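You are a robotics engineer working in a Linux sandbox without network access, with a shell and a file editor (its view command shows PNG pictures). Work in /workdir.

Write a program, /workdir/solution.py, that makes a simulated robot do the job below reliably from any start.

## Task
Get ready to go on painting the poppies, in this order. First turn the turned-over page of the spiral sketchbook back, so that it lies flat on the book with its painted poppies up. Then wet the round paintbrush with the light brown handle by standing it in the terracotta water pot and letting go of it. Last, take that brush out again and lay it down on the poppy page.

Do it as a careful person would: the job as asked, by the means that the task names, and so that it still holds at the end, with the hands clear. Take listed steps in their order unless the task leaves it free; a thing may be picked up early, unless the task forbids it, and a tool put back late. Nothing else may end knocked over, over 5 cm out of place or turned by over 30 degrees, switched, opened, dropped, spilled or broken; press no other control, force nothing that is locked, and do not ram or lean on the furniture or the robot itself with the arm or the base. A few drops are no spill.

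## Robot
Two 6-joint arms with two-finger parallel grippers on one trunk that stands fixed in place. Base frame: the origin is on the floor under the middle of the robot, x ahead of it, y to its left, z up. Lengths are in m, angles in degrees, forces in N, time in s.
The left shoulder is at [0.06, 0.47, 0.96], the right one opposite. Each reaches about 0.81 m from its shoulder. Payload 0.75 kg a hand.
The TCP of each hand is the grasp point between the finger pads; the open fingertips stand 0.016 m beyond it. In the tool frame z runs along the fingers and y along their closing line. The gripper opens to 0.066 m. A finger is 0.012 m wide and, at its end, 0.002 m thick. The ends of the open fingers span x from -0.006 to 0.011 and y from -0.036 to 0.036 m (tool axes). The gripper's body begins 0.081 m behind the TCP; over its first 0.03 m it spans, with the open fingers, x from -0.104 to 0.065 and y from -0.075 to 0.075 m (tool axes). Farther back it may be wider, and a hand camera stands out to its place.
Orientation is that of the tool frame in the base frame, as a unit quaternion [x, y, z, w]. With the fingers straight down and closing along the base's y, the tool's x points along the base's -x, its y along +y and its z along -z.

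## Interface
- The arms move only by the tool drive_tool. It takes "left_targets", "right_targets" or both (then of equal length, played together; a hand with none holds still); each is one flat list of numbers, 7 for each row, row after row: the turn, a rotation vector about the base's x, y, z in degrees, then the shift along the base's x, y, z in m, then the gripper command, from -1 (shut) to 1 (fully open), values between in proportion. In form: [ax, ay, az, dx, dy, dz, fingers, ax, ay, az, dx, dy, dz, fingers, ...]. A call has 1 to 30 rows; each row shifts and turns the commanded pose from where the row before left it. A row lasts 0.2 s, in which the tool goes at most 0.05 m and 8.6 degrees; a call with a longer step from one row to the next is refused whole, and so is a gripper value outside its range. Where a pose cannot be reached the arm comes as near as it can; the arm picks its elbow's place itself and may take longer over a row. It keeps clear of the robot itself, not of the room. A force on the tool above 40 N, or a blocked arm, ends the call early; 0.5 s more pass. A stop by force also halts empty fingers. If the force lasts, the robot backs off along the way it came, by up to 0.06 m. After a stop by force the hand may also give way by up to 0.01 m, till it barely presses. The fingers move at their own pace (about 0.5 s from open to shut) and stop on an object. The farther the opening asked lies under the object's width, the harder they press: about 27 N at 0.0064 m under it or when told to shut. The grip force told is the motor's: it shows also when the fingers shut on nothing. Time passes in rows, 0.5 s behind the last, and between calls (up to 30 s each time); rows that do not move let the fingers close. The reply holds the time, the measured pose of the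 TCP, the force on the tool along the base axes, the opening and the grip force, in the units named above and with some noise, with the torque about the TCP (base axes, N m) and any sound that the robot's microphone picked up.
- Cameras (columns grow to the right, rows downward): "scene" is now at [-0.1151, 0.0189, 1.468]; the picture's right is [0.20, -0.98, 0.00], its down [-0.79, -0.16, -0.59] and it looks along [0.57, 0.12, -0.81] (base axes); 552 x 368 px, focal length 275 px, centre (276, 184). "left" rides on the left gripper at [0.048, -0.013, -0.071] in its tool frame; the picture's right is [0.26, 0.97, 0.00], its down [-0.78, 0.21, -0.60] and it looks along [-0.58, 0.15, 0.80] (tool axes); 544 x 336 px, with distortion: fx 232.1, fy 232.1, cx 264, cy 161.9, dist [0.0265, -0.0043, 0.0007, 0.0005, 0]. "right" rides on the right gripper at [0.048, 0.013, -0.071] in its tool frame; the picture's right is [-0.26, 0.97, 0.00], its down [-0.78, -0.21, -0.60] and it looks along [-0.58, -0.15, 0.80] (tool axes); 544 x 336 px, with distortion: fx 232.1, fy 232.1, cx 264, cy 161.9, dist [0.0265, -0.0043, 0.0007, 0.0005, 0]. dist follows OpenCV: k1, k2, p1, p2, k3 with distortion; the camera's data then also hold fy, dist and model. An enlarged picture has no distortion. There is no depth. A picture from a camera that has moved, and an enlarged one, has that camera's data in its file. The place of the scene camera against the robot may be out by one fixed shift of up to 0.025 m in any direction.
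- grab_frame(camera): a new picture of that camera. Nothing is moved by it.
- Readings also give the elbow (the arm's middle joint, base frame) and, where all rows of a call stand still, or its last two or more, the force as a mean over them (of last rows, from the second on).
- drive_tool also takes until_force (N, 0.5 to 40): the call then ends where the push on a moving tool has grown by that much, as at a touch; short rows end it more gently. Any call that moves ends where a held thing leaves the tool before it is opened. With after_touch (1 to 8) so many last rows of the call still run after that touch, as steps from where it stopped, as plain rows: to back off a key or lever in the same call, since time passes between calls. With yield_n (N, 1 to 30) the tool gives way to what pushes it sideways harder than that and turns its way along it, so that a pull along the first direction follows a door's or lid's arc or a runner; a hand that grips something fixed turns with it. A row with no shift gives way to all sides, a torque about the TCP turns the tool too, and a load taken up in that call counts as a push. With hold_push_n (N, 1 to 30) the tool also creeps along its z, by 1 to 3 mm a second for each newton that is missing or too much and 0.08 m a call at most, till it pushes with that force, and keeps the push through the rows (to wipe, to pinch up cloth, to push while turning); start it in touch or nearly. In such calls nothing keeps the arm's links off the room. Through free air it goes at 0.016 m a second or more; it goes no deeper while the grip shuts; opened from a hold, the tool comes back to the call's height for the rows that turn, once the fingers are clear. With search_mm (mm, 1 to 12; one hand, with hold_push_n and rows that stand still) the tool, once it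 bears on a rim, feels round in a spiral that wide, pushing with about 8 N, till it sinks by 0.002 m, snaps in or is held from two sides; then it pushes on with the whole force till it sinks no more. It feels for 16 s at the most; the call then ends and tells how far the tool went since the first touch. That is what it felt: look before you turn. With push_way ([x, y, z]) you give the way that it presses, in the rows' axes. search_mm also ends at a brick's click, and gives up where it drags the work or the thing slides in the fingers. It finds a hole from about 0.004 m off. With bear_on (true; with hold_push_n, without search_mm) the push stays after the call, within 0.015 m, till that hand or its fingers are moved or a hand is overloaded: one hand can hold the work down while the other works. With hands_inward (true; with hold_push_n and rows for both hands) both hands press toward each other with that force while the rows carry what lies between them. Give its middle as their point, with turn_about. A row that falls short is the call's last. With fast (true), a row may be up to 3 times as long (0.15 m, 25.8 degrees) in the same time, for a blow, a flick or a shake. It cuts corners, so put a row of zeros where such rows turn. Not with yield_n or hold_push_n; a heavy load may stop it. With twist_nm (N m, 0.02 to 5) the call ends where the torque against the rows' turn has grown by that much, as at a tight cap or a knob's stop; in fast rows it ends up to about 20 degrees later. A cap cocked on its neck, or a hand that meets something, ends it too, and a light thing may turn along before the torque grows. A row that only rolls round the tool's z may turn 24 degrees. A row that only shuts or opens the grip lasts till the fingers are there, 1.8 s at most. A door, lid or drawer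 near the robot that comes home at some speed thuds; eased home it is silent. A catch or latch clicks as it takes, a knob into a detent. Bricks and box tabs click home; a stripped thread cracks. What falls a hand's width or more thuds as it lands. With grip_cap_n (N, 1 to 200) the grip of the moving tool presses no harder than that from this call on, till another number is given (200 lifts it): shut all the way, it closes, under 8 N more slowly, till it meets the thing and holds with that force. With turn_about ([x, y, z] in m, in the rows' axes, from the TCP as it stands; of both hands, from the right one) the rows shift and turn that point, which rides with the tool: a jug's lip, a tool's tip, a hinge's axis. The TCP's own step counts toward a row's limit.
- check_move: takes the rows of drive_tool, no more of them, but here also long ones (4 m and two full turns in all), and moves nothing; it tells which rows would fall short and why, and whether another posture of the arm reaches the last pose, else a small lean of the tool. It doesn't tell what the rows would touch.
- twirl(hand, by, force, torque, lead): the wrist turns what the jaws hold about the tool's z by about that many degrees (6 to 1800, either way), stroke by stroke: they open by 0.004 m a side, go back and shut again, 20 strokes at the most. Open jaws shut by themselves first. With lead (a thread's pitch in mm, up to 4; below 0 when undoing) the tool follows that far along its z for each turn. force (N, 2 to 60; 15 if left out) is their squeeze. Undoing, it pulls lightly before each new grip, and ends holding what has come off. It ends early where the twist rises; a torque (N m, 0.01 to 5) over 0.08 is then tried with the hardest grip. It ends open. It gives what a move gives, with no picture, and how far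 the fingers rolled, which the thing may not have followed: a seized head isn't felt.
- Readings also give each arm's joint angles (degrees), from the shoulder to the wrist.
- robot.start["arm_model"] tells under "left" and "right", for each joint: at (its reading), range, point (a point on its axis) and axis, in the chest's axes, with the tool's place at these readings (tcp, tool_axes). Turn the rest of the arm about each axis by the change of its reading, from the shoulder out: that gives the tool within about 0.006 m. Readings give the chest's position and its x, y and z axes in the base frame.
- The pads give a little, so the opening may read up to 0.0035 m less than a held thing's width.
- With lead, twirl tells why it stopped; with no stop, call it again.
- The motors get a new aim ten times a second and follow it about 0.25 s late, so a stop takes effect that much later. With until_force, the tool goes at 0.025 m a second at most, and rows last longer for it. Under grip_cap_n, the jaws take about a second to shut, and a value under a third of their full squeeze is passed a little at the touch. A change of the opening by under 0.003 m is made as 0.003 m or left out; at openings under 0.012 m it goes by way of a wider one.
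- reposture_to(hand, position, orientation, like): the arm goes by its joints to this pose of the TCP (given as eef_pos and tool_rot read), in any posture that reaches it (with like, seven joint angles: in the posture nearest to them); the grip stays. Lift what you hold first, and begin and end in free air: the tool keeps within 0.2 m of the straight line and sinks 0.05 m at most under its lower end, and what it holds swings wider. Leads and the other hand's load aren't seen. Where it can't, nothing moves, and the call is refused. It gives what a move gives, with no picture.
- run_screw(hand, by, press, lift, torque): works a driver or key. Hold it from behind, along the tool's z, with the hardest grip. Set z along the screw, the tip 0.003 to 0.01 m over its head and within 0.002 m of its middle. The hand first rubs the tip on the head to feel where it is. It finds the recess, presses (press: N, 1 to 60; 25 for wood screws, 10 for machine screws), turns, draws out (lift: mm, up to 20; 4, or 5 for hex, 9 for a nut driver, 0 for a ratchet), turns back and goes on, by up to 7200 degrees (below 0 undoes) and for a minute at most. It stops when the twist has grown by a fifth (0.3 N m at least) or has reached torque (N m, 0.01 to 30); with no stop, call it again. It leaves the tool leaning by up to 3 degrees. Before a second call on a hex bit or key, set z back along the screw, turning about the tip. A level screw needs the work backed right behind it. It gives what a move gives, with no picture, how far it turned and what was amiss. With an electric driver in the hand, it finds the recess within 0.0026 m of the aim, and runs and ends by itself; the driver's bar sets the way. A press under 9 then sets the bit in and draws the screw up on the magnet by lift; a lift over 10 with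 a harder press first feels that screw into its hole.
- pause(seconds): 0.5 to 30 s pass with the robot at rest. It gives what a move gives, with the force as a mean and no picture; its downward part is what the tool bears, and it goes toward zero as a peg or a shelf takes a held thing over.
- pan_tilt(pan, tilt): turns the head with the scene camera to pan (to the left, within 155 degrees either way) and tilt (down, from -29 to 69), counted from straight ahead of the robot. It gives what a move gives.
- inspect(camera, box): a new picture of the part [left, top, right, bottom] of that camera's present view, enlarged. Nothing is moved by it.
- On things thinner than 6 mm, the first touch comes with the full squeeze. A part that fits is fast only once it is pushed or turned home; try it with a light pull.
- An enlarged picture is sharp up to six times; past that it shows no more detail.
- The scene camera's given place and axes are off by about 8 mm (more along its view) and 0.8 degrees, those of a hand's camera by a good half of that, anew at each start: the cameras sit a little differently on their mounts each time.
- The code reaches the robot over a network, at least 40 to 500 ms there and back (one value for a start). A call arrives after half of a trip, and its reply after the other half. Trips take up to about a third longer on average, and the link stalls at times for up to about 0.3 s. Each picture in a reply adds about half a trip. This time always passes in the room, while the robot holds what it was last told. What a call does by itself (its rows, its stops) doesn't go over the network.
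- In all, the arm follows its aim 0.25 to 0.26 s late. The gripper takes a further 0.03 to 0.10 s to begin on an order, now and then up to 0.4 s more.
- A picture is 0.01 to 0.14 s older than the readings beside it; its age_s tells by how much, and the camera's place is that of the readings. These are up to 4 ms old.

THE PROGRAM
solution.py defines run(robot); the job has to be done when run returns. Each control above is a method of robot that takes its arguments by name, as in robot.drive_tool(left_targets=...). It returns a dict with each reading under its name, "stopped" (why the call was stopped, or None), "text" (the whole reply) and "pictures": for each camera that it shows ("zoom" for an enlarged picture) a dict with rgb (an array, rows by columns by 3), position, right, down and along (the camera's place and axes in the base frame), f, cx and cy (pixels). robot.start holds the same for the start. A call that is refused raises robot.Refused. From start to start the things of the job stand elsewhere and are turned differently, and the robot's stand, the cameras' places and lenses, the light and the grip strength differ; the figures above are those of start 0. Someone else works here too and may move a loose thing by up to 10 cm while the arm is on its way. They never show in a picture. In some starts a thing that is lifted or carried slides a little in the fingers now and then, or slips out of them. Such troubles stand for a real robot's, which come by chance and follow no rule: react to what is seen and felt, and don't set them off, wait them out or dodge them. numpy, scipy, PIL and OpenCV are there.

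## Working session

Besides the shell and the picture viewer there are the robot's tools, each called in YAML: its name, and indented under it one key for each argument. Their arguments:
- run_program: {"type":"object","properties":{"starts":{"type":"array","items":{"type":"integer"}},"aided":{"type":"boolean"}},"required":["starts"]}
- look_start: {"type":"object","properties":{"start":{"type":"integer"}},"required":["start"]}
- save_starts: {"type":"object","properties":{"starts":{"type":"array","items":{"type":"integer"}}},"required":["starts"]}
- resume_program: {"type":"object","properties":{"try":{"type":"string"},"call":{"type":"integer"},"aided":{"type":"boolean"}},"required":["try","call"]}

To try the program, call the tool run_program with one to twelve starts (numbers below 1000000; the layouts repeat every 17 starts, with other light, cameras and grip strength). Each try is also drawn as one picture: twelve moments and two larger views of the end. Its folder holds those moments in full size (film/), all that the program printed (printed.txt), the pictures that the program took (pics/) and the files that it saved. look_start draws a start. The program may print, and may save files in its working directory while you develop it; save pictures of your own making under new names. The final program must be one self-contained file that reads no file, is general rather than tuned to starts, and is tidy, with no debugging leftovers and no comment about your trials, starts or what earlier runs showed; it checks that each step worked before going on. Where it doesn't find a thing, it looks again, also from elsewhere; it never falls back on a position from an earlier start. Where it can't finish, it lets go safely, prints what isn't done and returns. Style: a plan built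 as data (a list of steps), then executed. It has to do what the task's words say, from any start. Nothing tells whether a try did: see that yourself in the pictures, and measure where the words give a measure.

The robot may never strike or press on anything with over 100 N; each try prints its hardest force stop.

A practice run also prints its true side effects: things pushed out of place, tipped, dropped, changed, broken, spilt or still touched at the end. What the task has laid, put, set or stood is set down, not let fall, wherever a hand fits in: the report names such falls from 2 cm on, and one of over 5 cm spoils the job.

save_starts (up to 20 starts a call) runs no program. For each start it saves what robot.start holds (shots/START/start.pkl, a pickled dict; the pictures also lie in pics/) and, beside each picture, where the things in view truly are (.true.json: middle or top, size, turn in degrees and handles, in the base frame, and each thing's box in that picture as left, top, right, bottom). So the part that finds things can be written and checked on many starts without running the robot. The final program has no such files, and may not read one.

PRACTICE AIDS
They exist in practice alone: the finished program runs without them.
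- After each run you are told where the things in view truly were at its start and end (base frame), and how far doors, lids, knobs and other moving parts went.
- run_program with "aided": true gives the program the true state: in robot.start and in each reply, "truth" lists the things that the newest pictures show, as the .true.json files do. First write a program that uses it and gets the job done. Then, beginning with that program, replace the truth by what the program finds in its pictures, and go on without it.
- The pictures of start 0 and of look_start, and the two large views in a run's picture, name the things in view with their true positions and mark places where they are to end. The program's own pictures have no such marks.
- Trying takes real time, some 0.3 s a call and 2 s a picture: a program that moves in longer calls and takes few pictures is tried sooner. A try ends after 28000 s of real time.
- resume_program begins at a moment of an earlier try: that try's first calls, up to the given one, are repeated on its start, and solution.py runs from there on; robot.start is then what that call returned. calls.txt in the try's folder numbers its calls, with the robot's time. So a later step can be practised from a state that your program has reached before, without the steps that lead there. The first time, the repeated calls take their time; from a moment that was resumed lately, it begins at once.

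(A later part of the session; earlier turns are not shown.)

View /workdir/view/s0.png

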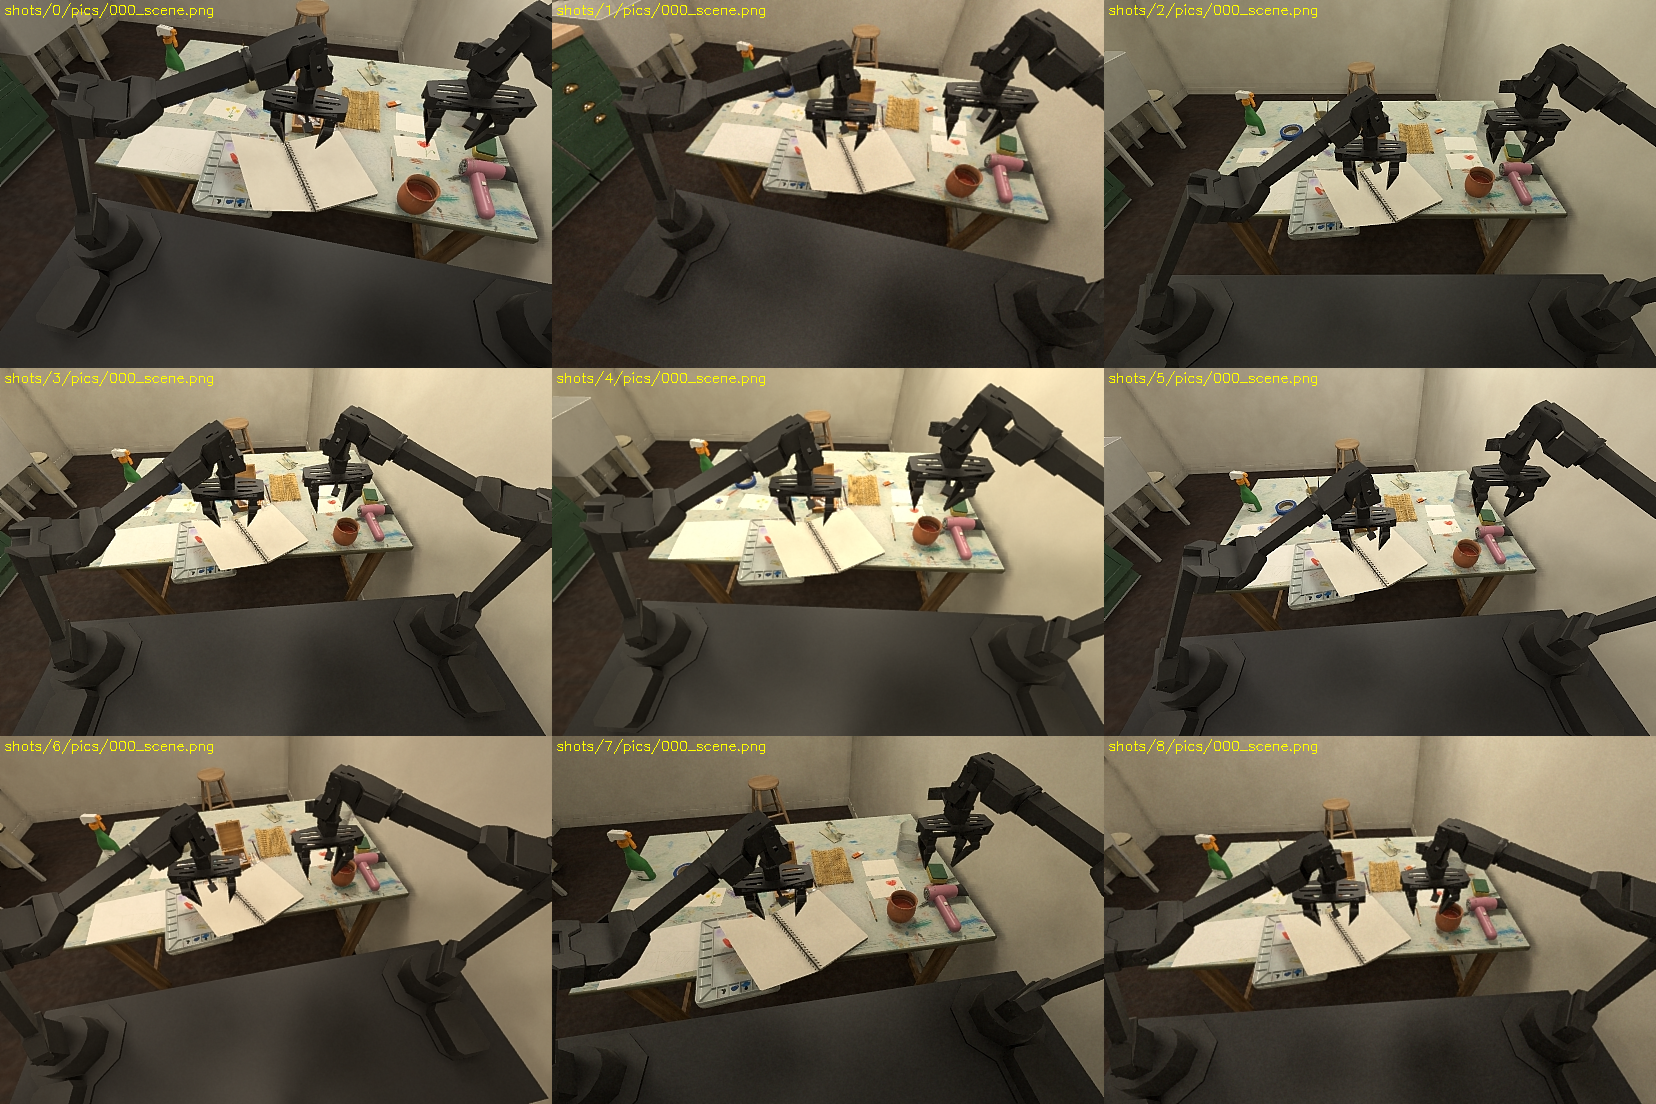

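View /workdir/view/s1.png

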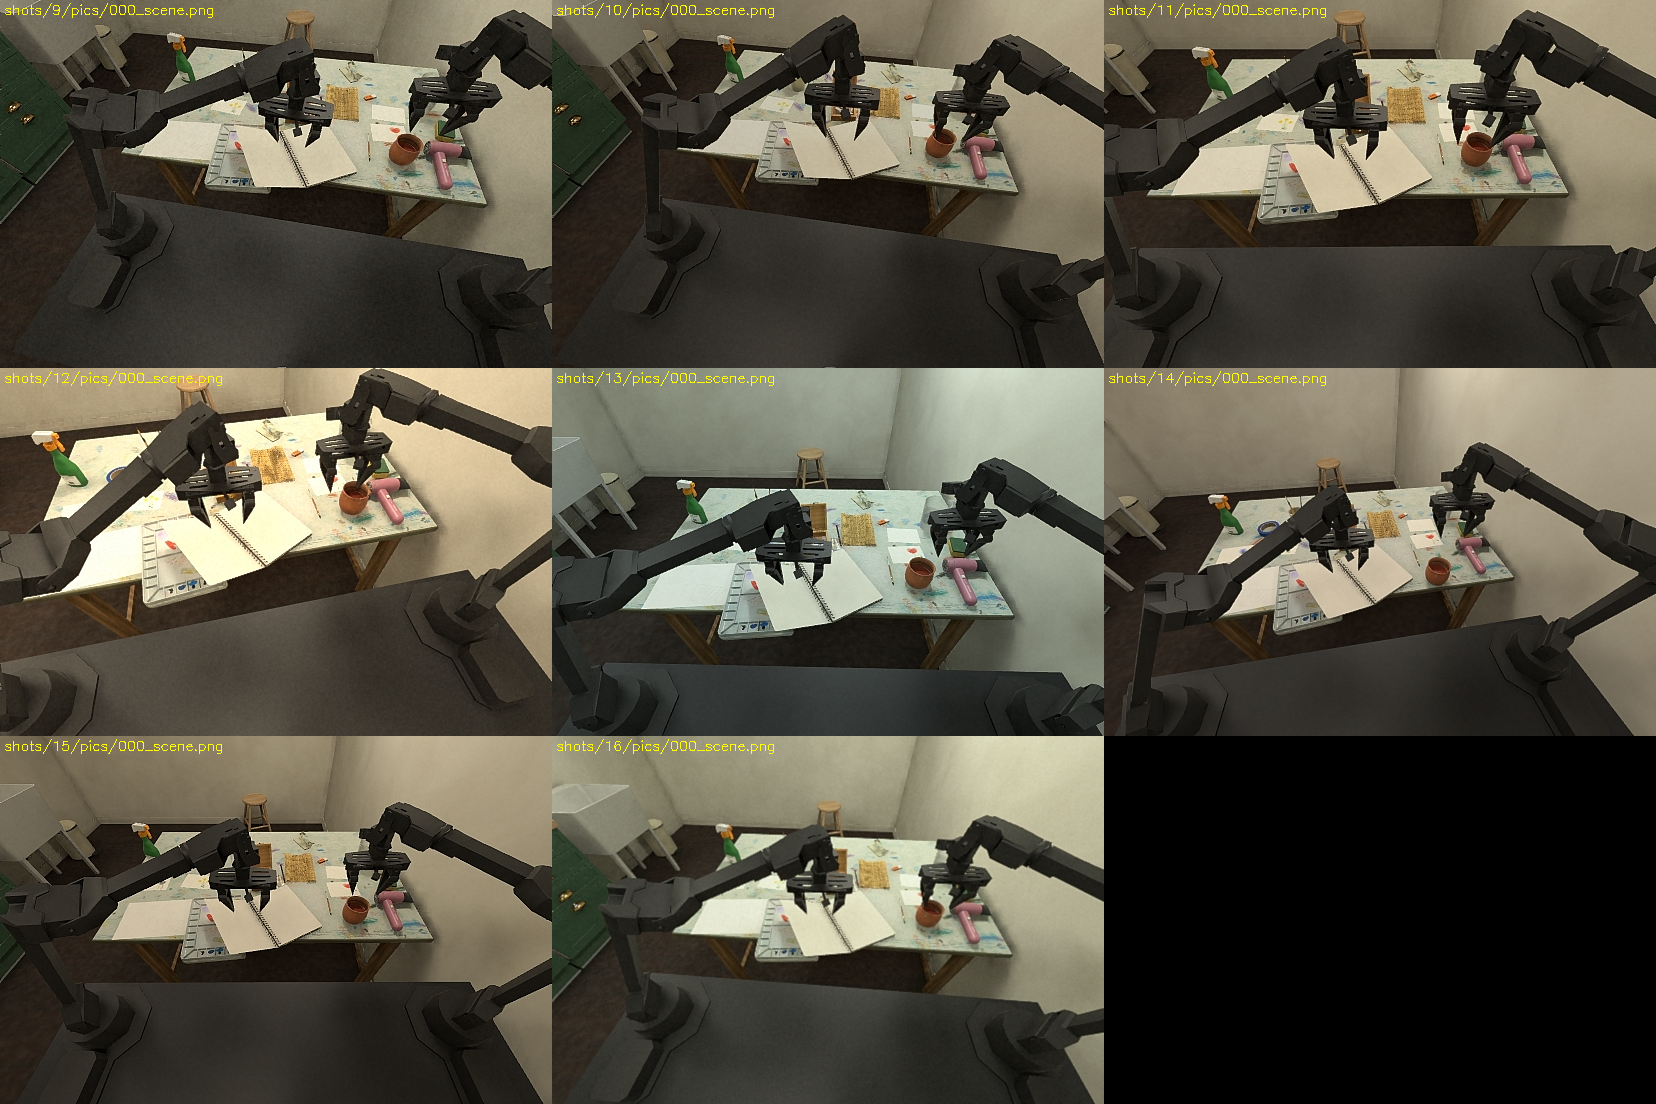

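```bash
cd /workdir; python3 -c "
import json,pickle
for s in range(17):
    T={}
    for c in ['scene','left','right']:
        for t in json.load(open(f'shots/{s}/pics/000_{c}.true.json'))['things']:
            T.setdefault(t['name'],t)
    d=pickle.load(open(f'shots/{s}/start.pkl','rb'))
    print('---',s,d['left_eef_pos'],d['right_eef_pos'],d['head pan, tilt'],d['pictures']['scene']['position'],d['pictures']['scene']['f'],d['chest position'])
    for n,t in T.items():
        print('  ',n,{k:v for k,v in t.items() if k not in('name','box','moves')})
"
```

```text
--- 0 [0.2825, 0.067, 1.0725] [0.2856, -0.2089, 1.121] [11.7, 54.1] [-0.1151  0.0189  1.468 ] 275.1 [-0.0, 0.0002, 0.9599]
   poppy page {'centre': [0.387, 0.155, 0.811], 'handles': [[0.258, 0.183, 0.856]], 'axis': [-0.88, -0.48, 0.0], 'pivot': [0.436, 0.066, 0.761], 'now': 152.0, 'shut_open': [0.0, 160.0]}
   round paintbrush {'centre': [0.552, -0.24, 0.753], 'size': [0.007, 0.007, 0.164], 'yaw': -90.0, 'tilt': 90, 'foot_top_z': [0.75, 0.757]}
   terracotta water pot {'centre': [0.398, -0.291, 0.795], 'size': [0.102, 0.099, 0.089], 'yaw': -100.0, 'tilt': 0, 'foot_top_z': [0.75, 0.839]}
   sketchbook {'centre': [0.484, -0.022, 0.761], 'size': [0.223, 0.298, 0.023], 'yaw': -61.0, 'tilt': 0, 'foot_top_z': [0.75, 0.773]}
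   palette lid {'centre': [0.416, 0.262, 0.754], 'size': [0.247, 0.34, 0.009], 'yaw': -84.0, 'tilt': 0, 'foot_top_z': [0.75, 0.759]}
   paint palette {'centre': [0.417, 0.267, 0.765], 'size': [0.234, 0.327, 0.013], 'yaw': -84.0, 'tilt': 0, 'foot_top_z': [0.759, 0.772]}
--- 1 [0.278, 0.082, 1.0728] [0.3019, -0.186, 1.1294] [12.4, 54.5] [-0.116   0.02    1.4674] 232.8 [0.0, 0.0, 0.9601]
   poppy page {'centre': [0.437, 0.155, 0.811], 'handles': [[0.308, 0.183, 0.856]], 'axis': [-0.88, -0.48, 0.0], 'pivot': [0.486, 0.066, 0.761], 'now': 152.0, 'shut_open': [0.0, 160.0]}
   round paintbrush {'centre': [0.602, -0.24, 0.753], 'size': [0.007, 0.007, 0.164], 'yaw': -90.0, 'tilt': 90, 'foot_top_z': [0.75, 0.757]}
   terracotta water pot {'centre': [0.463, -0.344, 0.795], 'size': [0.102, 0.099, 0.089], 'yaw': 72.0, 'tilt': 0, 'foot_top_z': [0.75, 0.839]}
   sketchbook {'centre': [0.534, -0.022, 0.761], 'size': [0.223, 0.298, 0.023], 'yaw': -61.0, 'tilt': 0, 'foot_top_z': [0.75, 0.773]}
   palette lid {'centre': [0.466, 0.262, 0.754], 'size': [0.247, 0.34, 0.009], 'yaw': -84.0, 'tilt': 0, 'foot_top_z': [0.75, 0.759]}
   paint palette {'centre': [0.467, 0.267, 0.765], 'size': [0.234, 0.327, 0.013], 'yaw': -84.0, 'tilt': 0, 'foot_top_z': [0.759, 0.772]}
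--- 2 [0.29, 0.0133, 1.0727] [0.3073, -0.2847, 1.1431] [0.3, 45.1] [-1.0080e-01  5.0000e-04  1.4837e+00] 252.5 [-0.0001, 0.0001, 0.9598]
   poppy page {'centre': [0.487, 0.105, 0.811], 'handles': [[0.358, 0.133, 0.856]], 'axis': [-0.88, -0.48, 0.0], 'pivot': [0.536, 0.016, 0.761], 'now': 152.0, 'shut_open': [0.0, 160.0]}
   round paintbrush {'centre': [0.652, -0.29, 0.753], 'size': [0.007, 0.007, 0.164], 'yaw': -90.0, 'tilt': 90, 'foot_top_z': [0.75, 0.757]}
   terracotta water pot {'centre': [0.565, -0.383, 0.795], 'size': [0.102, 0.099, 0.089], 'yaw': -70.0, 'tilt': 0, 'foot_top_z': [0.75, 0.839]}
   sketchbook {'centre': [0.584, -0.072, 0.761], 'size': [0.223, 0.298, 0.023], 'yaw': -61.0, 'tilt': 0, 'foot_top_z': [0.75, 0.773]}
   palette lid {'centre': [0.516, 0.212, 0.754], 'size': [0.247, 0.34, 0.009], 'yaw': -84.0, 'tilt': 0, 'foot_top_z': [0.75, 0.759]}
   paint palette {'centre': [0.517, 0.217, 0.765], 'size': [0.234, 0.327, 0.013], 'yaw': -84.0, 'tilt': 0, 'foot_top_z': [0.759, 0.772]}
--- 3 [0.2802, 0.0751, 1.1116] [0.3096, -0.1722, 1.1191] [-4.8, 51.6] [-0.1098 -0.0081  1.4722] 219.8 [-0.0, -0.0, 0.96]
   poppy page {'centre': [0.487, 0.155, 0.811], 'handles': [[0.358, 0.182, 0.856]], 'axis': [-0.88, -0.48, 0.0], 'pivot': [0.536, 0.066, 0.761], 'now': 152.0, 'shut_open': [0.0, 160.0]}
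   round paintbrush {'centre': [0.652, -0.24, 0.753], 'size': [0.007, 0.007, 0.164], 'yaw': -90.0, 'tilt': 90, 'foot_top_z': [0.75, 0.757]}
   terracotta water pot {'centre': [0.513, -0.347, 0.795], 'size': [0.102, 0.099, 0.089], 'yaw': 43.0, 'tilt': 0, 'foot_top_z': [0.75, 0.839]}
   sketchbook {'centre': [0.584, -0.022, 0.761], 'size': [0.223, 0.298, 0.023], 'yaw': -61.0, 'tilt': 0, 'foot_top_z': [0.75, 0.773]}
--- 4 [0.2802, 0.0741, 1.1017] [0.2878, -0.2061, 1.1509] [2.0, 52.1] [-0.1103  0.0034  1.4713] 227.2 [-0.0002, -0.0001, 0.9599]
   poppy page {'centre': [0.437, 0.155, 0.811], 'handles': [[0.308, 0.183, 0.856]], 'axis': [-0.88, -0.48, 0.0], 'pivot': [0.486, 0.066, 0.761], 'now': 152.0, 'shut_open': [0.0, 160.0]}
   round paintbrush {'centre': [0.602, -0.24, 0.753], 'size': [0.007, 0.007, 0.164], 'yaw': -90.0, 'tilt': 90, 'foot_top_z': [0.75, 0.757]}
   terracotta water pot {'centre': [0.546, -0.36, 0.795], 'size': [0.102, 0.099, 0.089], 'yaw': -84.0, 'tilt': 0, 'foot_top_z': [0.75, 0.839]}
   sketchbook {'centre': [0.534, -0.022, 0.761], 'size': [0.223, 0.298, 0.023], 'yaw': -61.0, 'tilt': 0, 'foot_top_z': [0.75, 0.773]}
   palette lid {'centre': [0.466, 0.262, 0.754], 'size': [0.247, 0.34, 0.009], 'yaw': -84.0, 'tilt': 0, 'foot_top_z': [0.75, 0.759]}
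   paint palette {'centre': [0.467, 0.267, 0.765], 'size': [0.234, 0.327, 0.013], 'yaw': -84.0, 'tilt': 0, 'foot_top_z': [0.759, 0.772]}
--- 5 [0.2896, 0.0183, 1.0728] [0.2933, -0.299, 1.1604] [-4.1, 47.8] [-0.1045 -0.0073  1.4788] 216.7 [-0.0001, -0.0, 0.9599]
   poppy page {'centre': [0.437, 0.105, 0.811], 'handles': [[0.308, 0.133, 0.856]], 'axis': [-0.88, -0.48, 0.0], 'pivot': [0.486, 0.016, 0.761], 'now': 152.0, 'shut_open': [0.0, 160.0]}
   round paintbrush {'centre': [0.602, -0.29, 0.753], 'size': [0.007, 0.007, 0.164], 'yaw': -90.0, 'tilt': 90, 'foot_top_z': [0.75, 0.757]}
   terracotta water pot {'centre': [0.467, -0.399, 0.795], 'size': [0.102, 0.099, 0.089], 'yaw': 170.0, 'tilt': 0, 'foot_top_z': [0.75, 0.839]}
   sketchbook {'centre': [0.534, -0.072, 0.761], 'size': [0.223, 0.298, 0.023], 'yaw': -61.0, 'tilt': 0, 'foot_top_z': [0.75, 0.773]}
   palette lid {'centre': [0.466, 0.212, 0.754], 'size': [0.247, 0.34, 0.009], 'yaw': -84.0, 'tilt': 0, 'foot_top_z': [0.75, 0.759]}
   paint palette {'centre': [0.467, 0.217, 0.765], 'size': [0.234, 0.327, 0.013], 'yaw': -84.0, 'tilt': 0, 'foot_top_z': [0.759, 0.772]}
--- 6 [0.283, 0.0622, 1.0728] [0.2946, -0.1976, 1.1074] [-10.7, 54.4] [-0.1152 -0.0174  1.4676] 226.6 [0.0, -0.0, 0.96]
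   poppy page {'centre': [0.487, 0.105, 0.811], 'handles': [[0.358, 0.133, 0.856]], 'axis': [-0.88, -0.48, 0.0], 'pivot': [0.536, 0.016, 0.761], 'now': 152.0, 'shut_open': [0.0, 160.0]}
   round paintbrush {'centre': [0.652, -0.29, 0.753], 'size': [0.007, 0.007, 0.164], 'yaw': -90.0, 'tilt': 90, 'foot_top_z': [0.75, 0.757]}
   terracotta water pot {'centre': [0.577, -0.43, 0.795], 'size': [0.102, 0.099, 0.089], 'yaw': -95.0, 'tilt': 0, 'foot_top_z': [0.75, 0.839]}
   sketchbook {'centre': [0.584, -0.072, 0.761], 'size': [0.223, 0.298, 0.023], 'yaw': -61.0, 'tilt': 0, 'foot_top_z': [0.75, 0.773]}
   paint palette {'centre': [0.517, 0.217, 0.765], 'size': [0.234, 0.327, 0.013], 'yaw': -84.0, 'tilt': 0, 'foot_top_z': [0.759, 0.772]}
   palette lid {'centre': [0.516, 0.212, 0.754], 'size': [0.247, 0.34, 0.009], 'yaw': -84.0, 'tilt': 0, 'foot_top_z': [0.75, 0.759]}
--- 7 [0.289, 0.0267, 1.0722] [0.3499, -0.3551, 1.1168] [-9.1, 50.1] [-0.1086 -0.0158  1.4749] 259.0 [-0.0, 0.0002, 0.9599]
   poppy page {'centre': [0.387, 0.105, 0.811], 'handles': [[0.258, 0.133, 0.856]], 'axis': [-0.88, -0.48, 0.0], 'pivot': [0.436, 0.016, 0.761], 'now': 152.0, 'shut_open': [0.0, 160.0]}
   round paintbrush {'centre': [0.552, -0.29, 0.753], 'size': [0.007, 0.007, 0.164], 'yaw': -90.0, 'tilt': 90, 'foot_top_z': [0.75, 0.757]}
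   terracotta water pot {'centre': [0.494, -0.381, 0.795], 'size': [0.102, 0.099, 0.089], 'yaw': 162.0, 'tilt': 0, 'foot_top_z': [0.75, 0.839]}
   sketchbook {'centre': [0.484, -0.072, 0.761], 'size': [0.223, 0.298, 0.023], 'yaw': -61.0, 'tilt': 0, 'foot_top_z': [0.75, 0.773]}
   palette lid {'centre': [0.416, 0.212, 0.754], 'size': [0.247, 0.34, 0.009], 'yaw': -84.0, 'tilt': 0, 'foot_top_z': [0.75, 0.759]}
   paint palette {'centre': [0.417, 0.217, 0.765], 'size': [0.234, 0.327, 0.013], 'yaw': -84.0, 'tilt': 0, 'foot_top_z': [0.759, 0.772]}
   cordless hair dryer {'centre': [0.486, -0.589, 0.779], 'size': [0.158, 0.218, 0.058], 'yaw': -90.0, 'tilt': 0, 'foot_top_z': [0.749, 0.808]}
--- 8 [0.2835, 0.0617, 1.0737] [0.3059, -0.1798, 1.0742] [-4.3, 47.0] [-0.1034 -0.0077  1.4803] 242.0 [0.0001, -0.0001, 0.96]
   poppy page {'centre': [0.437, 0.155, 0.811], 'handles': [[0.308, 0.183, 0.856]], 'axis': [-0.88, -0.48, 0.0], 'pivot': [0.486, 0.066, 0.761], 'now': 152.0, 'shut_open': [0.0, 160.0]}
   round paintbrush {'centre': [0.602, -0.24, 0.753], 'size': [0.007, 0.007, 0.164], 'yaw': -90.0, 'tilt': 90, 'foot_top_z': [0.75, 0.757]}
   terracotta water pot {'centre': [0.527, -0.347, 0.795], 'size': [0.102, 0.099, 0.089], 'yaw': 45.0, 'tilt': 0, 'foot_top_z': [0.75, 0.839]}
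   sketchbook {'centre': [0.534, -0.022, 0.761], 'size': [0.223, 0.298, 0.023], 'yaw': -61.0, 'tilt': 0, 'foot_top_z': [0.75, 0.773]}
   palette lid {'centre': [0.466, 0.262, 0.754], 'size': [0.247, 0.34, 0.009], 'yaw': -84.0, 'tilt': 0, 'foot_top_z': [0.75, 0.759]}
   paint palette {'centre': [0.467, 0.267, 0.765], 'size': [0.234, 0.327, 0.013], 'yaw': -84.0, 'tilt': 0, 'foot_top_z': [0.759, 0.772]}
--- 9 [0.2824, 0.0662, 1.0734] [0.3384, -0.2463, 1.1053] [10.2, 56.6] [-0.1186  0.016   1.4639] 229.1 [-0.0, -0.0002, 0.9601]
   poppy page {'centre': [0.437, 0.155, 0.811], 'handles': [[0.308, 0.183, 0.856]], 'axis': [-0.88, -0.48, 0.0], 'pivot': [0.486, 0.066, 0.761], 'now': 152.0, 'shut_open': [0.0, 160.0]}
   round paintbrush {'centre': [0.602, -0.24, 0.753], 'size': [0.007, 0.007, 0.164], 'yaw': -90.0, 'tilt': 90, 'foot_top_z': [0.75, 0.757]}
   terracotta water pot {'centre': [0.564, -0.359, 0.795], 'size': [0.102, 0.099, 0.089], 'yaw': 59.0, 'tilt': 0, 'foot_top_z': [0.75, 0.839]}
   sketchbook {'centre': [0.534, -0.022, 0.761], 'size': [0.223, 0.298, 0.023], 'yaw': -61.0, 'tilt': 0, 'foot_top_z': [0.75, 0.773]}
   palette lid {'centre': [0.466, 0.262, 0.754], 'size': [0.247, 0.34, 0.009], 'yaw': -84.0, 'tilt': 0, 'foot_top_z': [0.75, 0.759]}
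   paint palette {'centre': [0.467, 0.267, 0.765], 'size': [0.234, 0.327, 0.013], 'yaw': -84.0, 'tilt': 0, 'foot_top_z': [0.759, 0.772]}
--- 10 [0.2866, 0.0475, 1.0986] [0.3539, -0.2239, 1.0737] [9.0, 55.8] [-0.117   0.0143  1.4652] 225.4 [0.0, -0.0002, 0.96]
   poppy page {'centre': [0.487, 0.155, 0.811], 'handles': [[0.358, 0.183, 0.856]], 'axis': [-0.88, -0.48, 0.0], 'pivot': [0.536, 0.066, 0.761], 'now': 152.0, 'shut_open': [0.0, 160.0]}
   round paintbrush {'centre': [0.652, -0.24, 0.753], 'size': [0.007, 0.007, 0.164], 'yaw': -90.0, 'tilt': 90, 'foot_top_z': [0.75, 0.757]}
   terracotta water pot {'centre': [0.614, -0.347, 0.795], 'size': [0.102, 0.099, 0.089], 'yaw': -18.0, 'tilt': 0, 'foot_top_z': [0.75, 0.839]}
   sketchbook {'centre': [0.584, -0.022, 0.761], 'size': [0.223, 0.298, 0.023], 'yaw': -61.0, 'tilt': 0, 'foot_top_z': [0.75, 0.773]}
--- 11 [0.2851, 0.0556, 1.073] [0.2922, -0.2004, 1.1045] [-0.6, 53.5] [-1.1230e-01 -1.0000e-03  1.4689e+00] 262.6 [0.0, 0.0, 0.9599]
   poppy page {'centre': [0.437, 0.155, 0.811], 'handles': [[0.308, 0.183, 0.856]], 'axis': [-0.88, -0.48, 0.0], 'pivot': [0.486, 0.066, 0.761], 'now': 152.0, 'shut_open': [0.0, 160.0]}
   round paintbrush {'centre': [0.602, -0.24, 0.753], 'size': [0.007, 0.007, 0.164], 'yaw': -90.0, 'tilt': 90, 'foot_top_z': [0.75, 0.757]}
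   terracotta water pot {'centre': [0.554, -0.353, 0.795], 'size': [0.102, 0.099, 0.089], 'yaw': -37.0, 'tilt': 0, 'foot_top_z': [0.75, 0.839]}
   sketchbook {'centre': [0.534, -0.022, 0.761], 'size': [0.223, 0.298, 0.023], 'yaw': -61.0, 'tilt': 0, 'foot_top_z': [0.75, 0.773]}
   palette lid {'centre': [0.466, 0.262, 0.754], 'size': [0.247, 0.34, 0.009], 'yaw': -84.0, 'tilt': 0, 'foot_top_z': [0.75, 0.759]}
   paint palette {'centre': [0.467, 0.267, 0.765], 'size': [0.234, 0.327, 0.013], 'yaw': -84.0, 'tilt': 0, 'foot_top_z': [0.759, 0.772]}
--- 12 [0.2885, 0.0279, 1.0723] [0.3402, -0.2437, 1.074] [-10.9, 54.0] [-0.1147 -0.0178  1.4682] 264.4 [-0.0001, 0.0002, 0.9599]
   poppy page {'centre': [0.437, 0.105, 0.811], 'handles': [[0.308, 0.133, 0.856]], 'axis': [-0.88, -0.48, 0.0], 'pivot': [0.486, 0.016, 0.761], 'now': 152.0, 'shut_open': [0.0, 160.0]}
   round paintbrush {'centre': [0.602, -0.29, 0.753], 'size': [0.007, 0.007, 0.164], 'yaw': -90.0, 'tilt': 90, 'foot_top_z': [0.75, 0.757]}
   terracotta water pot {'centre': [0.553, -0.42, 0.795], 'size': [0.102, 0.099, 0.089], 'yaw': -137.0, 'tilt': 0, 'foot_top_z': [0.75, 0.839]}
   sketchbook {'centre': [0.534, -0.072, 0.761], 'size': [0.223, 0.298, 0.023], 'yaw': -61.0, 'tilt': 0, 'foot_top_z': [0.75, 0.773]}
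   palette lid {'centre': [0.466, 0.212, 0.754], 'size': [0.247, 0.34, 0.009], 'yaw': -84.0, 'tilt': 0, 'foot_top_z': [0.75, 0.759]}
   paint palette {'centre': [0.467, 0.217, 0.765], 'size': [0.234, 0.327, 0.013], 'yaw': -84.0, 'tilt': 0, 'foot_top_z': [0.759, 0.772]}
--- 13 [0.2782, 0.0831, 1.0732] [0.3543, -0.2907, 1.0998] [1.9, 44.4] [-0.1     0.0036  1.485 ] 243.7 [-0.0001, 0.0, 0.9602]
   poppy page {'centre': [0.437, 0.155, 0.811], 'handles': [[0.308, 0.183, 0.856]], 'axis': [-0.88, -0.48, 0.0], 'pivot': [0.486, 0.066, 0.761], 'now': 152.0, 'shut_open': [0.0, 160.0]}
   round paintbrush {'centre': [0.602, -0.24, 0.753], 'size': [0.007, 0.007, 0.164], 'yaw': -90.0, 'tilt': 90, 'foot_top_z': [0.75, 0.757]}
   terracotta water pot {'centre': [0.547, -0.335, 0.795], 'size': [0.102, 0.099, 0.089], 'yaw': -146.0, 'tilt': 0, 'foot_top_z': [0.75, 0.839]}
   sketchbook {'centre': [0.534, -0.022, 0.761], 'size': [0.223, 0.298, 0.023], 'yaw': -61.0, 'tilt': 0, 'foot_top_z': [0.75, 0.773]}
   palette lid {'centre': [0.466, 0.262, 0.754], 'size': [0.247, 0.34, 0.009], 'yaw': -84.0, 'tilt': 0, 'foot_top_z': [0.75, 0.759]}
   paint palette {'centre': [0.467, 0.267, 0.765], 'size': [0.234, 0.327, 0.013], 'yaw': -84.0, 'tilt': 0, 'foot_top_z': [0.759, 0.772]}
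   cordless hair dryer {'centre': [0.536, -0.539, 0.779], 'size': [0.158, 0.218, 0.058], 'yaw': -90.0, 'tilt': 0, 'foot_top_z': [0.749, 0.808]}
--- 14 [0.2888, 0.0273, 1.0723] [0.3209, -0.269, 1.1275] [-8.7, 45.2] [-0.1021 -0.0161  1.4836] 212.2 [-0.0002, 0.0001, 0.96]
   poppy page {'centre': [0.437, 0.105, 0.811], 'handles': [[0.308, 0.133, 0.856]], 'axis': [-0.88, -0.48, 0.0], 'pivot': [0.486, 0.016, 0.761], 'now': 152.0, 'shut_open': [0.0, 160.0]}
   round paintbrush {'centre': [0.602, -0.29, 0.753], 'size': [0.007, 0.007, 0.164], 'yaw': -90.0, 'tilt': 90, 'foot_top_z': [0.75, 0.757]}
   terracotta water pot {'centre': [0.446, -0.34, 0.795], 'size': [0.102, 0.099, 0.089], 'yaw': -166.0, 'tilt': 0, 'foot_top_z': [0.75, 0.839]}
   sketchbook {'centre': [0.534, -0.072, 0.761], 'size': [0.223, 0.298, 0.023], 'yaw': -61.0, 'tilt': 0, 'foot_top_z': [0.75, 0.773]}
   palette lid {'centre': [0.466, 0.212, 0.754], 'size': [0.247, 0.34, 0.009], 'yaw': -84.0, 'tilt': 0, 'foot_top_z': [0.75, 0.759]}
   paint palette {'centre': [0.467, 0.217, 0.765], 'size': [0.234, 0.327, 0.013], 'yaw': -84.0, 'tilt': 0, 'foot_top_z': [0.759, 0.772]}
--- 15 [0.2789, 0.0812, 1.0735] [0.3429, -0.2391, 1.0742] [0.1, 50.9] [-1.0850e-01  3.0000e-04  1.4734e+00] 213.9 [-0.0001, -0.0002, 0.9598]
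   poppy page {'centre': [0.437, 0.155, 0.811], 'handles': [[0.308, 0.183, 0.856]], 'axis': [-0.88, -0.48, 0.0], 'pivot': [0.486, 0.066, 0.761], 'now': 152.0, 'shut_open': [0.0, 160.0]}
   round paintbrush {'centre': [0.602, -0.24, 0.753], 'size': [0.007, 0.007, 0.164], 'yaw': -90.0, 'tilt': 90, 'foot_top_z': [0.75, 0.757]}
   terracotta water pot {'centre': [0.512, -0.333, 0.795], 'size': [0.102, 0.099, 0.089], 'yaw': -44.0, 'tilt': 0, 'foot_top_z': [0.75, 0.839]}
   sketchbook {'centre': [0.534, -0.022, 0.761], 'size': [0.223, 0.298, 0.023], 'yaw': -61.0, 'tilt': 0, 'foot_top_z': [0.75, 0.773]}
   palette lid {'centre': [0.466, 0.262, 0.754], 'size': [0.247, 0.34, 0.009], 'yaw': -84.0, 'tilt': 0, 'foot_top_z': [0.75, 0.759]}
   paint palette {'centre': [0.467, 0.267, 0.765], 'size': [0.234, 0.327, 0.013], 'yaw': -84.0, 'tilt': 0, 'foot_top_z': [0.759, 0.772]}
--- 16 [0.2842, 0.0585, 1.0721] [0.3283, -0.2597, 1.0755] [3.9, 50.4] [-0.108   0.0067  1.4742] 208.0 [0.0, -0.0, 0.9601]
   poppy page {'centre': [0.437, 0.105, 0.811], 'handles': [[0.308, 0.133, 0.856]], 'axis': [-0.88, -0.48, 0.0], 'pivot': [0.486, 0.016, 0.761], 'now': 152.0, 'shut_open': [0.0, 160.0]}
   round paintbrush {'centre': [0.602, -0.29, 0.753], 'size': [0.007, 0.007, 0.164], 'yaw': -90.0, 'tilt': 90, 'foot_top_z': [0.75, 0.757]}
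   terracotta water pot {'centre': [0.549, -0.385, 0.795], 'size': [0.102, 0.099, 0.089], 'yaw': -175.0, 'tilt': 0, 'foot_top_z': [0.75, 0.839]}
   sketchbook {'centre': [0.534, -0.072, 0.761], 'size': [0.223, 0.298, 0.023], 'yaw': -61.0, 'tilt': 0, 'foot_top_z': [0.75, 0.773]}
   palette lid {'centre': [0.466, 0.212, 0.754], 'size': [0.247, 0.34, 0.009], 'yaw': -84.0, 'tilt': 0, 'foot_top_z': [0.75, 0.759]}
   paint palette {'centre': [0.467, 0.217, 0.765], 'size': [0.234, 0.327, 0.013], 'yaw': -84.0, 'tilt': 0, 'foot_top_z': [0.759, 0.772]}
```

```bash
cd /workdir; cat > lib0.py <<'E'
import numpy as np, cv2, json, pickle, time
from scipy.spatial.transform import Rotation as Rot

def unit(v):
    v=np.asarray(v,float); return v/np.linalg.norm(v)
def frame(z,y):
    z=unit(z); y=np.asarray(y,float); y=unit(y-z*(y@z)); return np.column_stack([np.cross(y,z),y,z])
class Hand:
    def __init__(s,robot,name):
        s.r=robot; s.n=name; s.last=robot.start
        s.p=np.array(robot.start[name+'_eef_pos']); s.R=Rot.from_quat(robot.start[name+'_tool_rot']).as_matrix(); s.g=1.0
    def pos(s): return np.array(s.last[s.n+'_eef_pos'])
    def rot(s): return Rot.from_quat(s.last[s.n+'_tool_rot']).as_matrix()
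    def rows(s,p,R,g,step=0.04,ang=7.0,p0=None,R0=None):
        p0=s.p if p0 is None else p0; R0=s.R if R0 is None else R0
        d=np.asarray(p)-p0; w=Rot.from_matrix(R@R0.T).as_rotvec(degrees=True)
        n=int(max(1,np.ceil(np.linalg.norm(d)/step),np.ceil(np.linalg.norm(w)/ang)))
        return [[*(w/n),*(d/n),g]]*n
    def go(s,p=None,R=None,g=None,step=0.04,ang=7.0,still=0,**kw):
        p=s.p if p is None else np.asarray(p,float); R=s.R if R is None else R; g=s.g if g is None else g
        rows=s.rows(p,R,g,step,ang)+[[0]*6+[g]]*still
        for i in range(0,len(rows),30):
            s.last=s.r.drive_tool(**{s.n+'_targets':[float(x) for r in rows[i:i+30] for x in r]},**kw)
            if s.last['stopped']: break
        s.p,s.R,s.g=p,R,g
        e=Rot.from_matrix(s.rot()@R.T).as_rotvec(degrees=True)
        print(s.n,'cmd',p.round(4),'err',((s.pos()-p)*1000).round(1),e.round(1),'F',s.last[s.n+'_ft_force'],'w',s.last[s.n+'_width'],'stop',s.last['stopped'],'t',s.last['clock'])
        return s.last
E
cat lib0.py > solution.py; cat >> solution.py <<'E'

def run(robot):
    L=Hand(robot,'left'); R=Hand(robot,'right')
    D=frame([0,0,-1],[0,1,0])
    r=L.go([0.30,0.50,1.15],D)
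    print(r['text']); print(r.keys(), r.get('pictures',{}).keys())
    r=R.go([0.25,-0.55,1.15],D)
    r=robot.pan_tilt(pan=0,tilt=48); print(r['text'], r.get('pictures',{}).keys())
    r=robot.grab_frame(camera='scene'); print(r['text'],r.keys())
    r=robot.inspect(camera='scene',box=[138,92,414,276]); print(r['text'],{k:(v if k!='rgb' else v.shape) for k,v in r['pictures']['zoom'].items()})
    r=robot.inspect(camera='scene',box=[330,130,468,222]); print(r['text'],{k:(v if k!='rgb' else v.shape) for k,v in r['pictures']['zoom'].items()})
    r=robot.inspect(camera='scene',box=[200,100,400,300]); print(r['text'],{k:(v if k!='rgb' else v.shape) for k,v in r['pictures']['zoom'].items()})
    r=R.go([0.50,-0.24,0.95],D)
    r=robot.grab_frame(camera='right')
    r=R.go([0.55,-0.24,0.86],D)
    r=robot.grab_frame(camera='right')
    r=robot.inspect(camera='right',box=[136,34,408,202]); print(r['text'],{k:(v if k!='rgb' else v.shape) for k,v in r['pictures']['zoom'].items()})
    r=R.go(g=-1,still=3)
    r=robot.grab_frame(camera='right')
    r=R.go([0.40,-0.29,0.95],D,g=1)
    r=robot.grab_frame(camera='right')
    r=L.go([0.30,0.35,1.0],D)
    r=robot.grab_frame(camera='left')
    print(robot.check_move(left_targets=[0,0,0,0.0,0,-0.1,1, 0,0,0,0.7,0,0,1]))
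E
```

```text
(no output)
```

run_program:
  starts: [0]
  aided: true

```text
start 0: the program ran to its end; ended at 19 s after 19 calls; force stops 0; side effects: none; picture: runs/002_start0/film.png
truly, at the start (base frame, m): poppy page middle [0.387, 0.155, 0.811], turned to 152.0 degrees (shut 0.0, open 160.0); round paintbrush middle [0.552, -0.24, 0.753], turned -90.0 degrees; terracotta water pot middle [0.398, -0.291, 0.795], turned -100.0 degrees; sketchbook middle [0.484, -0.022, 0.761], turned -61.0 degrees; palette lid middle [0.416, 0.262, 0.754], turned -84.0 degrees; paint palette middle [0.417, 0.267, 0.765], turned -84.0 degrees
truly, at the end (base frame, m): poppy page middle [0.387, 0.155, 0.811], turned to 152.0 degrees (shut 0.0, open 160.0); round paintbrush middle [0.552, -0.24, 0.753], turned -90.0 degrees; terracotta water pot middle [0.398, -0.291, 0.795], turned -100.0 degrees; sketchbook middle [0.484, -0.022, 0.761], turned -61.0 degrees; paint palette middle [0.417, 0.267, 0.765], turned -84.0 degrees; palette lid middle [0.416, 0.262, 0.754], turned -84.0 degrees; cordless hair dryer middle [0.486, -0.539, 0.779], turned -90.0 degrees; poppy study card middle [0.65, -0.33, 0.75], turned -86.0 degrees; pencil sketch middle [0.464, 0.541, 0.75], its own corners [[0.347, 0.68, 0.751], [0.372, 0.384, 0.75], [0.581, 0.402, 0.75], [0.556, 0.698, 0.75]], 100% lying open; blank watercolour card middle [0.78, -0.34, 0.75], turned -93.0 degrees; sponge middle [0.685, -0.56, 0.766]; deep yellow paint tube middle [0.707, -0.023, 0.755], turned -75.0 degrees
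truly, parts that move: poppy page turns from 0 (shut) to 160 (open) degrees: 152 at the start, 152 to 152 on the way, 152 at the end; dryer switch slides from 0 (shut) to 12 (open) mm: -0 at the start, -0 to -0 on the way, -0 at the end; bamboo slats turns from 62 (shut) to 0 (open) degrees: 62.3 at the start, 62.3 to 62.3 on the way, 62.3 at the end; bamboo slats turns from 115 (shut) to 0 (open) degrees: 115.5 at the start, 115.5 to 115.5 on the way, 115.5 at the end; bamboo slats turns from 30 (shut) to 0 (open) degrees: 2.3 at the start, 2.3 to 2.3 on the way, 2.3 at the end; bamboo slats turns from 30 (shut) to 0 (open) degrees: -0 at the start, -0 to -0 on the way, -0 at the end; bamboo slats turns from 30 (shut) to 0 (open) degrees: 0 at the start, 0 to 0 on the way, 0 at the end; bamboo slats turns from 34 (shut) to 0 (open) degrees: 33.7 at the start, 33.7 to 33.7 on the way, 33.7 at the end
.1
left cmd [0.3  0.35 1.  ] err [ 0.3  0.5 10.2] [-1.1 -0.3  0.1] F [1.3, 0.1, 7.5] w 0.0659 stop None t 18.2
{'stopped': None, 'text': 'left hand would fall short: row 2 (row 2: the arm is stretched; short by 0.362 m and 0.0 degrees; no clear posture reaches the last pose from here)', 'left hand would fall short': 'row 2 (row 2: the arm is stretched; short by 0.362 m and 0.0 degrees; no clear posture reaches the last pose from here)', 'truth': [{'name': 'poppy page', 'centre': [0.387, 0.155, 0.811], 'handles': [[0.258, 0.183, 0.856]], 'moves': 'turns', 'axis': [-0.88, -0.48, 0.0], 'pivot': [0.436, 0.066, 0.761], 'now': 152.0, 'shut_open': [0.0, 160.0]}, {'name': 'round paintbrush', 'centre': [0.552, -0.24, 0.753], 'size': [0.007, 0.007, 0.164], 'yaw': -90.0, 'tilt': 90, 'foot_top_z': [0.75, 0.757]}, {'name': 'terracotta water pot', 'centre': [0.398, -0.291, 0.795], 'size':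 [0.102, 0.099, 0.089], 'yaw': -100.0, 'tilt': 0, 'foot_top_z': [0.75, 0.839]}, {'name': 'sketchbook', 'centre': [0.484, -0.022, 0.761], 'size': [0.223, 0.298, 0.023], 'yaw': -61.0, 'tilt': 0, 'foot_top_z': [0.75, 0.773]}, {'name': 'paint palette', 'centre': [0.417, 0.267, 0.765], 'size': [0.234, 0.327, 0.013], 'yaw': -84.0, 'tilt': 0, 'foot_top_z': [0.759, 0.772]}, {'name': 'palette lid', 'centre': [0.416, 0.262, 0.754], 'size': [0.247, 0.34, 0.009], 'yaw': -84.0, 'tilt': 0, 'foot_top_z': [0.75, 0.759]}, {'name': 'cordless hair dryer', 'centre': [0.486, -0.539, 0.779], 'size': [0.158, 0.218, 0.058], 'yaw': -90.0, 'tilt': 0, 'foot_top_z': [0.749, 0.808]}, {'name': 'poppy study card', 'centre': [0.65, -0.33, 0.75], 'size': [0.148, 0.105, 0.001], 'yaw': -86.0, 'tilt': 0, 'foot_top_z': [0.75, 0.751]}, {'name': 'pencil sketch', 'centre': [0.464, 0.541, 0.75], 'corners': [[0.581, 0.402, 0.75], [0.556, 0.698, 0.75], [0.347, 0.68, 0.751], [0.372, 0.384, 0.75]], 'top_z': 0.751, 'own_corners': [[0.347, 0.68, 0.751], [0.372, 0.384, 0.75], [0.581, 0.402, 0.75], [0.556, 0.698, 0.75]], 'lies_open': 1.0}, {'name': 'blank watercolour card', 'centre': [0.78, -0.34, 0.75], 'size': [0.148, 0.105, 0.001], 'yaw': -93.0, 'tilt': 0, 'foot_top_z': [0.75, 0.751]}, {'name': 'sponge', 'centre': [0.685, -0.56, 0.766], 'corners': [[0.734, -0.538, 0.753], [0.646, -0.523, 0.753], [0.636, -0.582, 0.767], [0.724, -0.597, 0.779]], 'top_z': 0.782}, {'name': 'deep yellow paint tube', 'centre': [0.707, -0.023, 0.755], 'size': [0.022, 0.014, 0.077], 'yaw': -75.0, 'tilt': 86, 'foot_top_z': [0.746, 0.765]}], 'pictures': {}}
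```

```bash
cd /workdir/runs/002_start0; ls . pics film; cat calls.txt | cut -c1-200; grep -v "^left_\|^right_" printed.txt | cut -c1-600 | head -60
```

```text
.:
calls.txt
film
film.png
pics
printed.txt
solution.py

film:
00_0s.png
01_0s.png
02_5s.png
03_5s.png
04_7s.png
05_7s.png
06_12s.png
07_12s.png
08_18s.png
09_18s.png
10_19s.png
11_19s.png

pics:
000_left.json
000_left.png
000_right.json
000_right.png
000_scene.json
000_scene.png
005_scene.json
005_scene.png
006_zoom.json
006_zoom.png
007_zoom.json
007_zoom.png
008_zoom.json
008_zoom.png
010_right.json
010_right.png
013_right.json
013_right.png
014_zoom.json
014_zoom.png
016_right.json
016_right.png
018_right.json
018_right.png
021_left.json
021_left.png
1 3.0 s drive_tool
2 5.4 s drive_tool
3 6.7 s pan_tilt
4 6.8 s grab_frame
5 7.1 s inspect
6 7.2 s inspect
7 7.5 s inspect
8 10.6 s drive_tool
9 10.7 s grab_frame
10 12.0 s drive_tool
11 12.2 s grab_frame
12 12.3 s inspect
13 14.3 s drive_tool
14 14.4 s grab_frame
15 16.1 s drive_tool
16 16.2 s grab_frame
17 18.2 s drive_tool
18 18.3 s grab_frame
19 18.5 s check_move
left cmd [0.3  0.5  1.15] err [ 0.5 -1.2  5. ] [-0.9  0.2  0.1] F [-8.9, -1.0, -12.4] w 0.0659 stop None t 3.0
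clock: 3.0
left joints allow a turn about the tool's z of: [160.0, -180.0]
chest position: [-0.0, 0.0002, 0.9599]
chest axes: [[1.0, 0.0, 0.0], [0.0, 1.0, 0.0], [0.0, 0.0, 1.0]]
head pan, tilt: [11.7, 54.1]
dict_keys(['stopped', 'text', 'clock', 'left_eef_pos', 'left_tool_rot', 'left_ft_force', 'left_moment', 'left_width', 'left_grip_force', 'left_joint angles', 'left_elbow', 'right_eef_pos', 'right_tool_rot', 'right_ft_force', 'right_moment', 'right_width', 'right_grip_force', 'right_joint angles', 'right_elbow', "left joints allow a turn about the tool's z of", 'chest position', 'chest axes', 'head pan, tilt', 'truth', 'pictures']) dict_keys([])
right cmd [ 0.25 -0.55  1.15] err [-1.1 -1.3  4.6] [ 0.5 -0.1  0. ] F [-6.3, 2.1, -10.7] w 0.0659 stop None t 5.4
clock: 6.7
chest position: [-0.0, 0.0002, 0.9599]
chest axes: [[1.0, 0.0, 0.0], [0.0, 1.0, 0.0], [0.0, 0.0, 1.0]]
head pan, tilt: [0.1, 47.9] dict_keys([])
taken dict_keys(['stopped', 'text', 'taken', 'truth', 'pictures'])
2.00 times; it has an f, cx and cy of its own {'position': array([-1.0440e-01,  1.0000e-04,  1.4786e+00]), 'right': array([ 0.0014, -1.    ,  0.    ]), 'down': array([-0.7423, -0.001 , -0.6701]), 'along': array([ 0.6701,  0.0009, -0.7423]), 'f': 550.2, 'cx': 276.0, 'cy': 184.0, 'age_s': 0.028, 'rgb': (368, 552, 3)}
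4.00 times; it has an f, cx and cy of its own {'position': array([-1.0440e-01,  1.0000e-04,  1.4786e+00]), 'right': array([ 0.0014, -1.    ,  0.    ]), 'down': array([-0.7423, -0.001 , -0.6701]), 'along': array([ 0.6701,  0.0009, -0.7423]), 'f': 1100.5, 'cx': -216.0, 'cy': 216.0, 'age_s': 0.052, 'rgb': (368, 552, 3)}
1.84 times; it has an f, cx and cy of its own {'position': array([-1.0440e-01,  1.0000e-04,  1.4786e+00]), 'right': array([ 0.0014, -1.    ,  0.    ]), 'down': array([-0.7423, -0.001 , -0.6701]), 'along': array([ 0.6701,  0.0009, -0.7423]), 'f': 506.2, 'cx': 231.8, 'cy': 154.6, 'age_s': 0.039, 'rgb': (368, 552, 3)}
right cmd [ 0.5  -0.24  0.95] err [-6.7 -3.6 -1.1] [0.3 0.3 0. ] F [-15.4, -8.5, -4.0] w 0.0659 stop None t 10.6
right cmd [ 0.55 -0.24  0.86] err [-7.3 -1.9 -2. ] [ 0.1  0.7 -0.2] F [-17.1, -6.3, 0.6] w 0.0659 stop None t 12.0
1.99 times; it has an f, cx and cy of its own {'position': array([ 0.4961, -0.2301,  0.9284]), 'right': array([ 2.577e-01,  9.663e-01, -8.000e-04]), 'down': array([ 0.7832, -0.2084,  0.5859]), 'along': array([ 0.5659, -0.1517, -0.8104]), 'f': 462.3, 'cx': 256.5, 'cy': 253.0, 'age_s': 0.043, 'rgb': (333, 544, 3)}
right cmd [ 0.55 -0.24  0.86] err [-4.7 -1.3 -3.3] [ 0.2  0.3 -0.2] F [-9.8, -4.5, 1.7] w 0.0 stop None t 14.3
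right cmd [ 0.4  -0.29  0.95] err [  2.9  -2.3 -10.5] [ 0.   0.7 -0.2] F [12.4, 6.0, -2.1] w 0.0659 stop None t 16.1
left cmd [0.3  0.35 1.  ] err [ 0.3  0.5 10.2] [-1.1 -0.3  0.1] F [1.3, 0.1, 7.5] w 0.0659 stop None t 18.2
{'stopped': None, 'text': 'left hand would fall short: row 2 (row 2: the arm is stretched; short by 0.362 m and 0.0 degrees; no clear posture reaches the last pose from here)', 'left hand would fall short': 'row 2 (row 2: the arm is stretched; short by 0.362 m and 0.0 degrees; no clear posture reaches the last pose from here)', 'truth': [{'name': 'poppy page', 'centre': [0.387, 0.155, 0.811], 'handles': [[0.258, 0.183, 0.856]], 'moves': 'turns', 'axis': [-0.88, -0.48, 0.0], 'pivot': [0.436, 0.066, 0.761], 'now': 152.0, 'shut_open': [0.0, 160.0]}, {'name': 'round paintbrush', 'centre': [0.552, 
```

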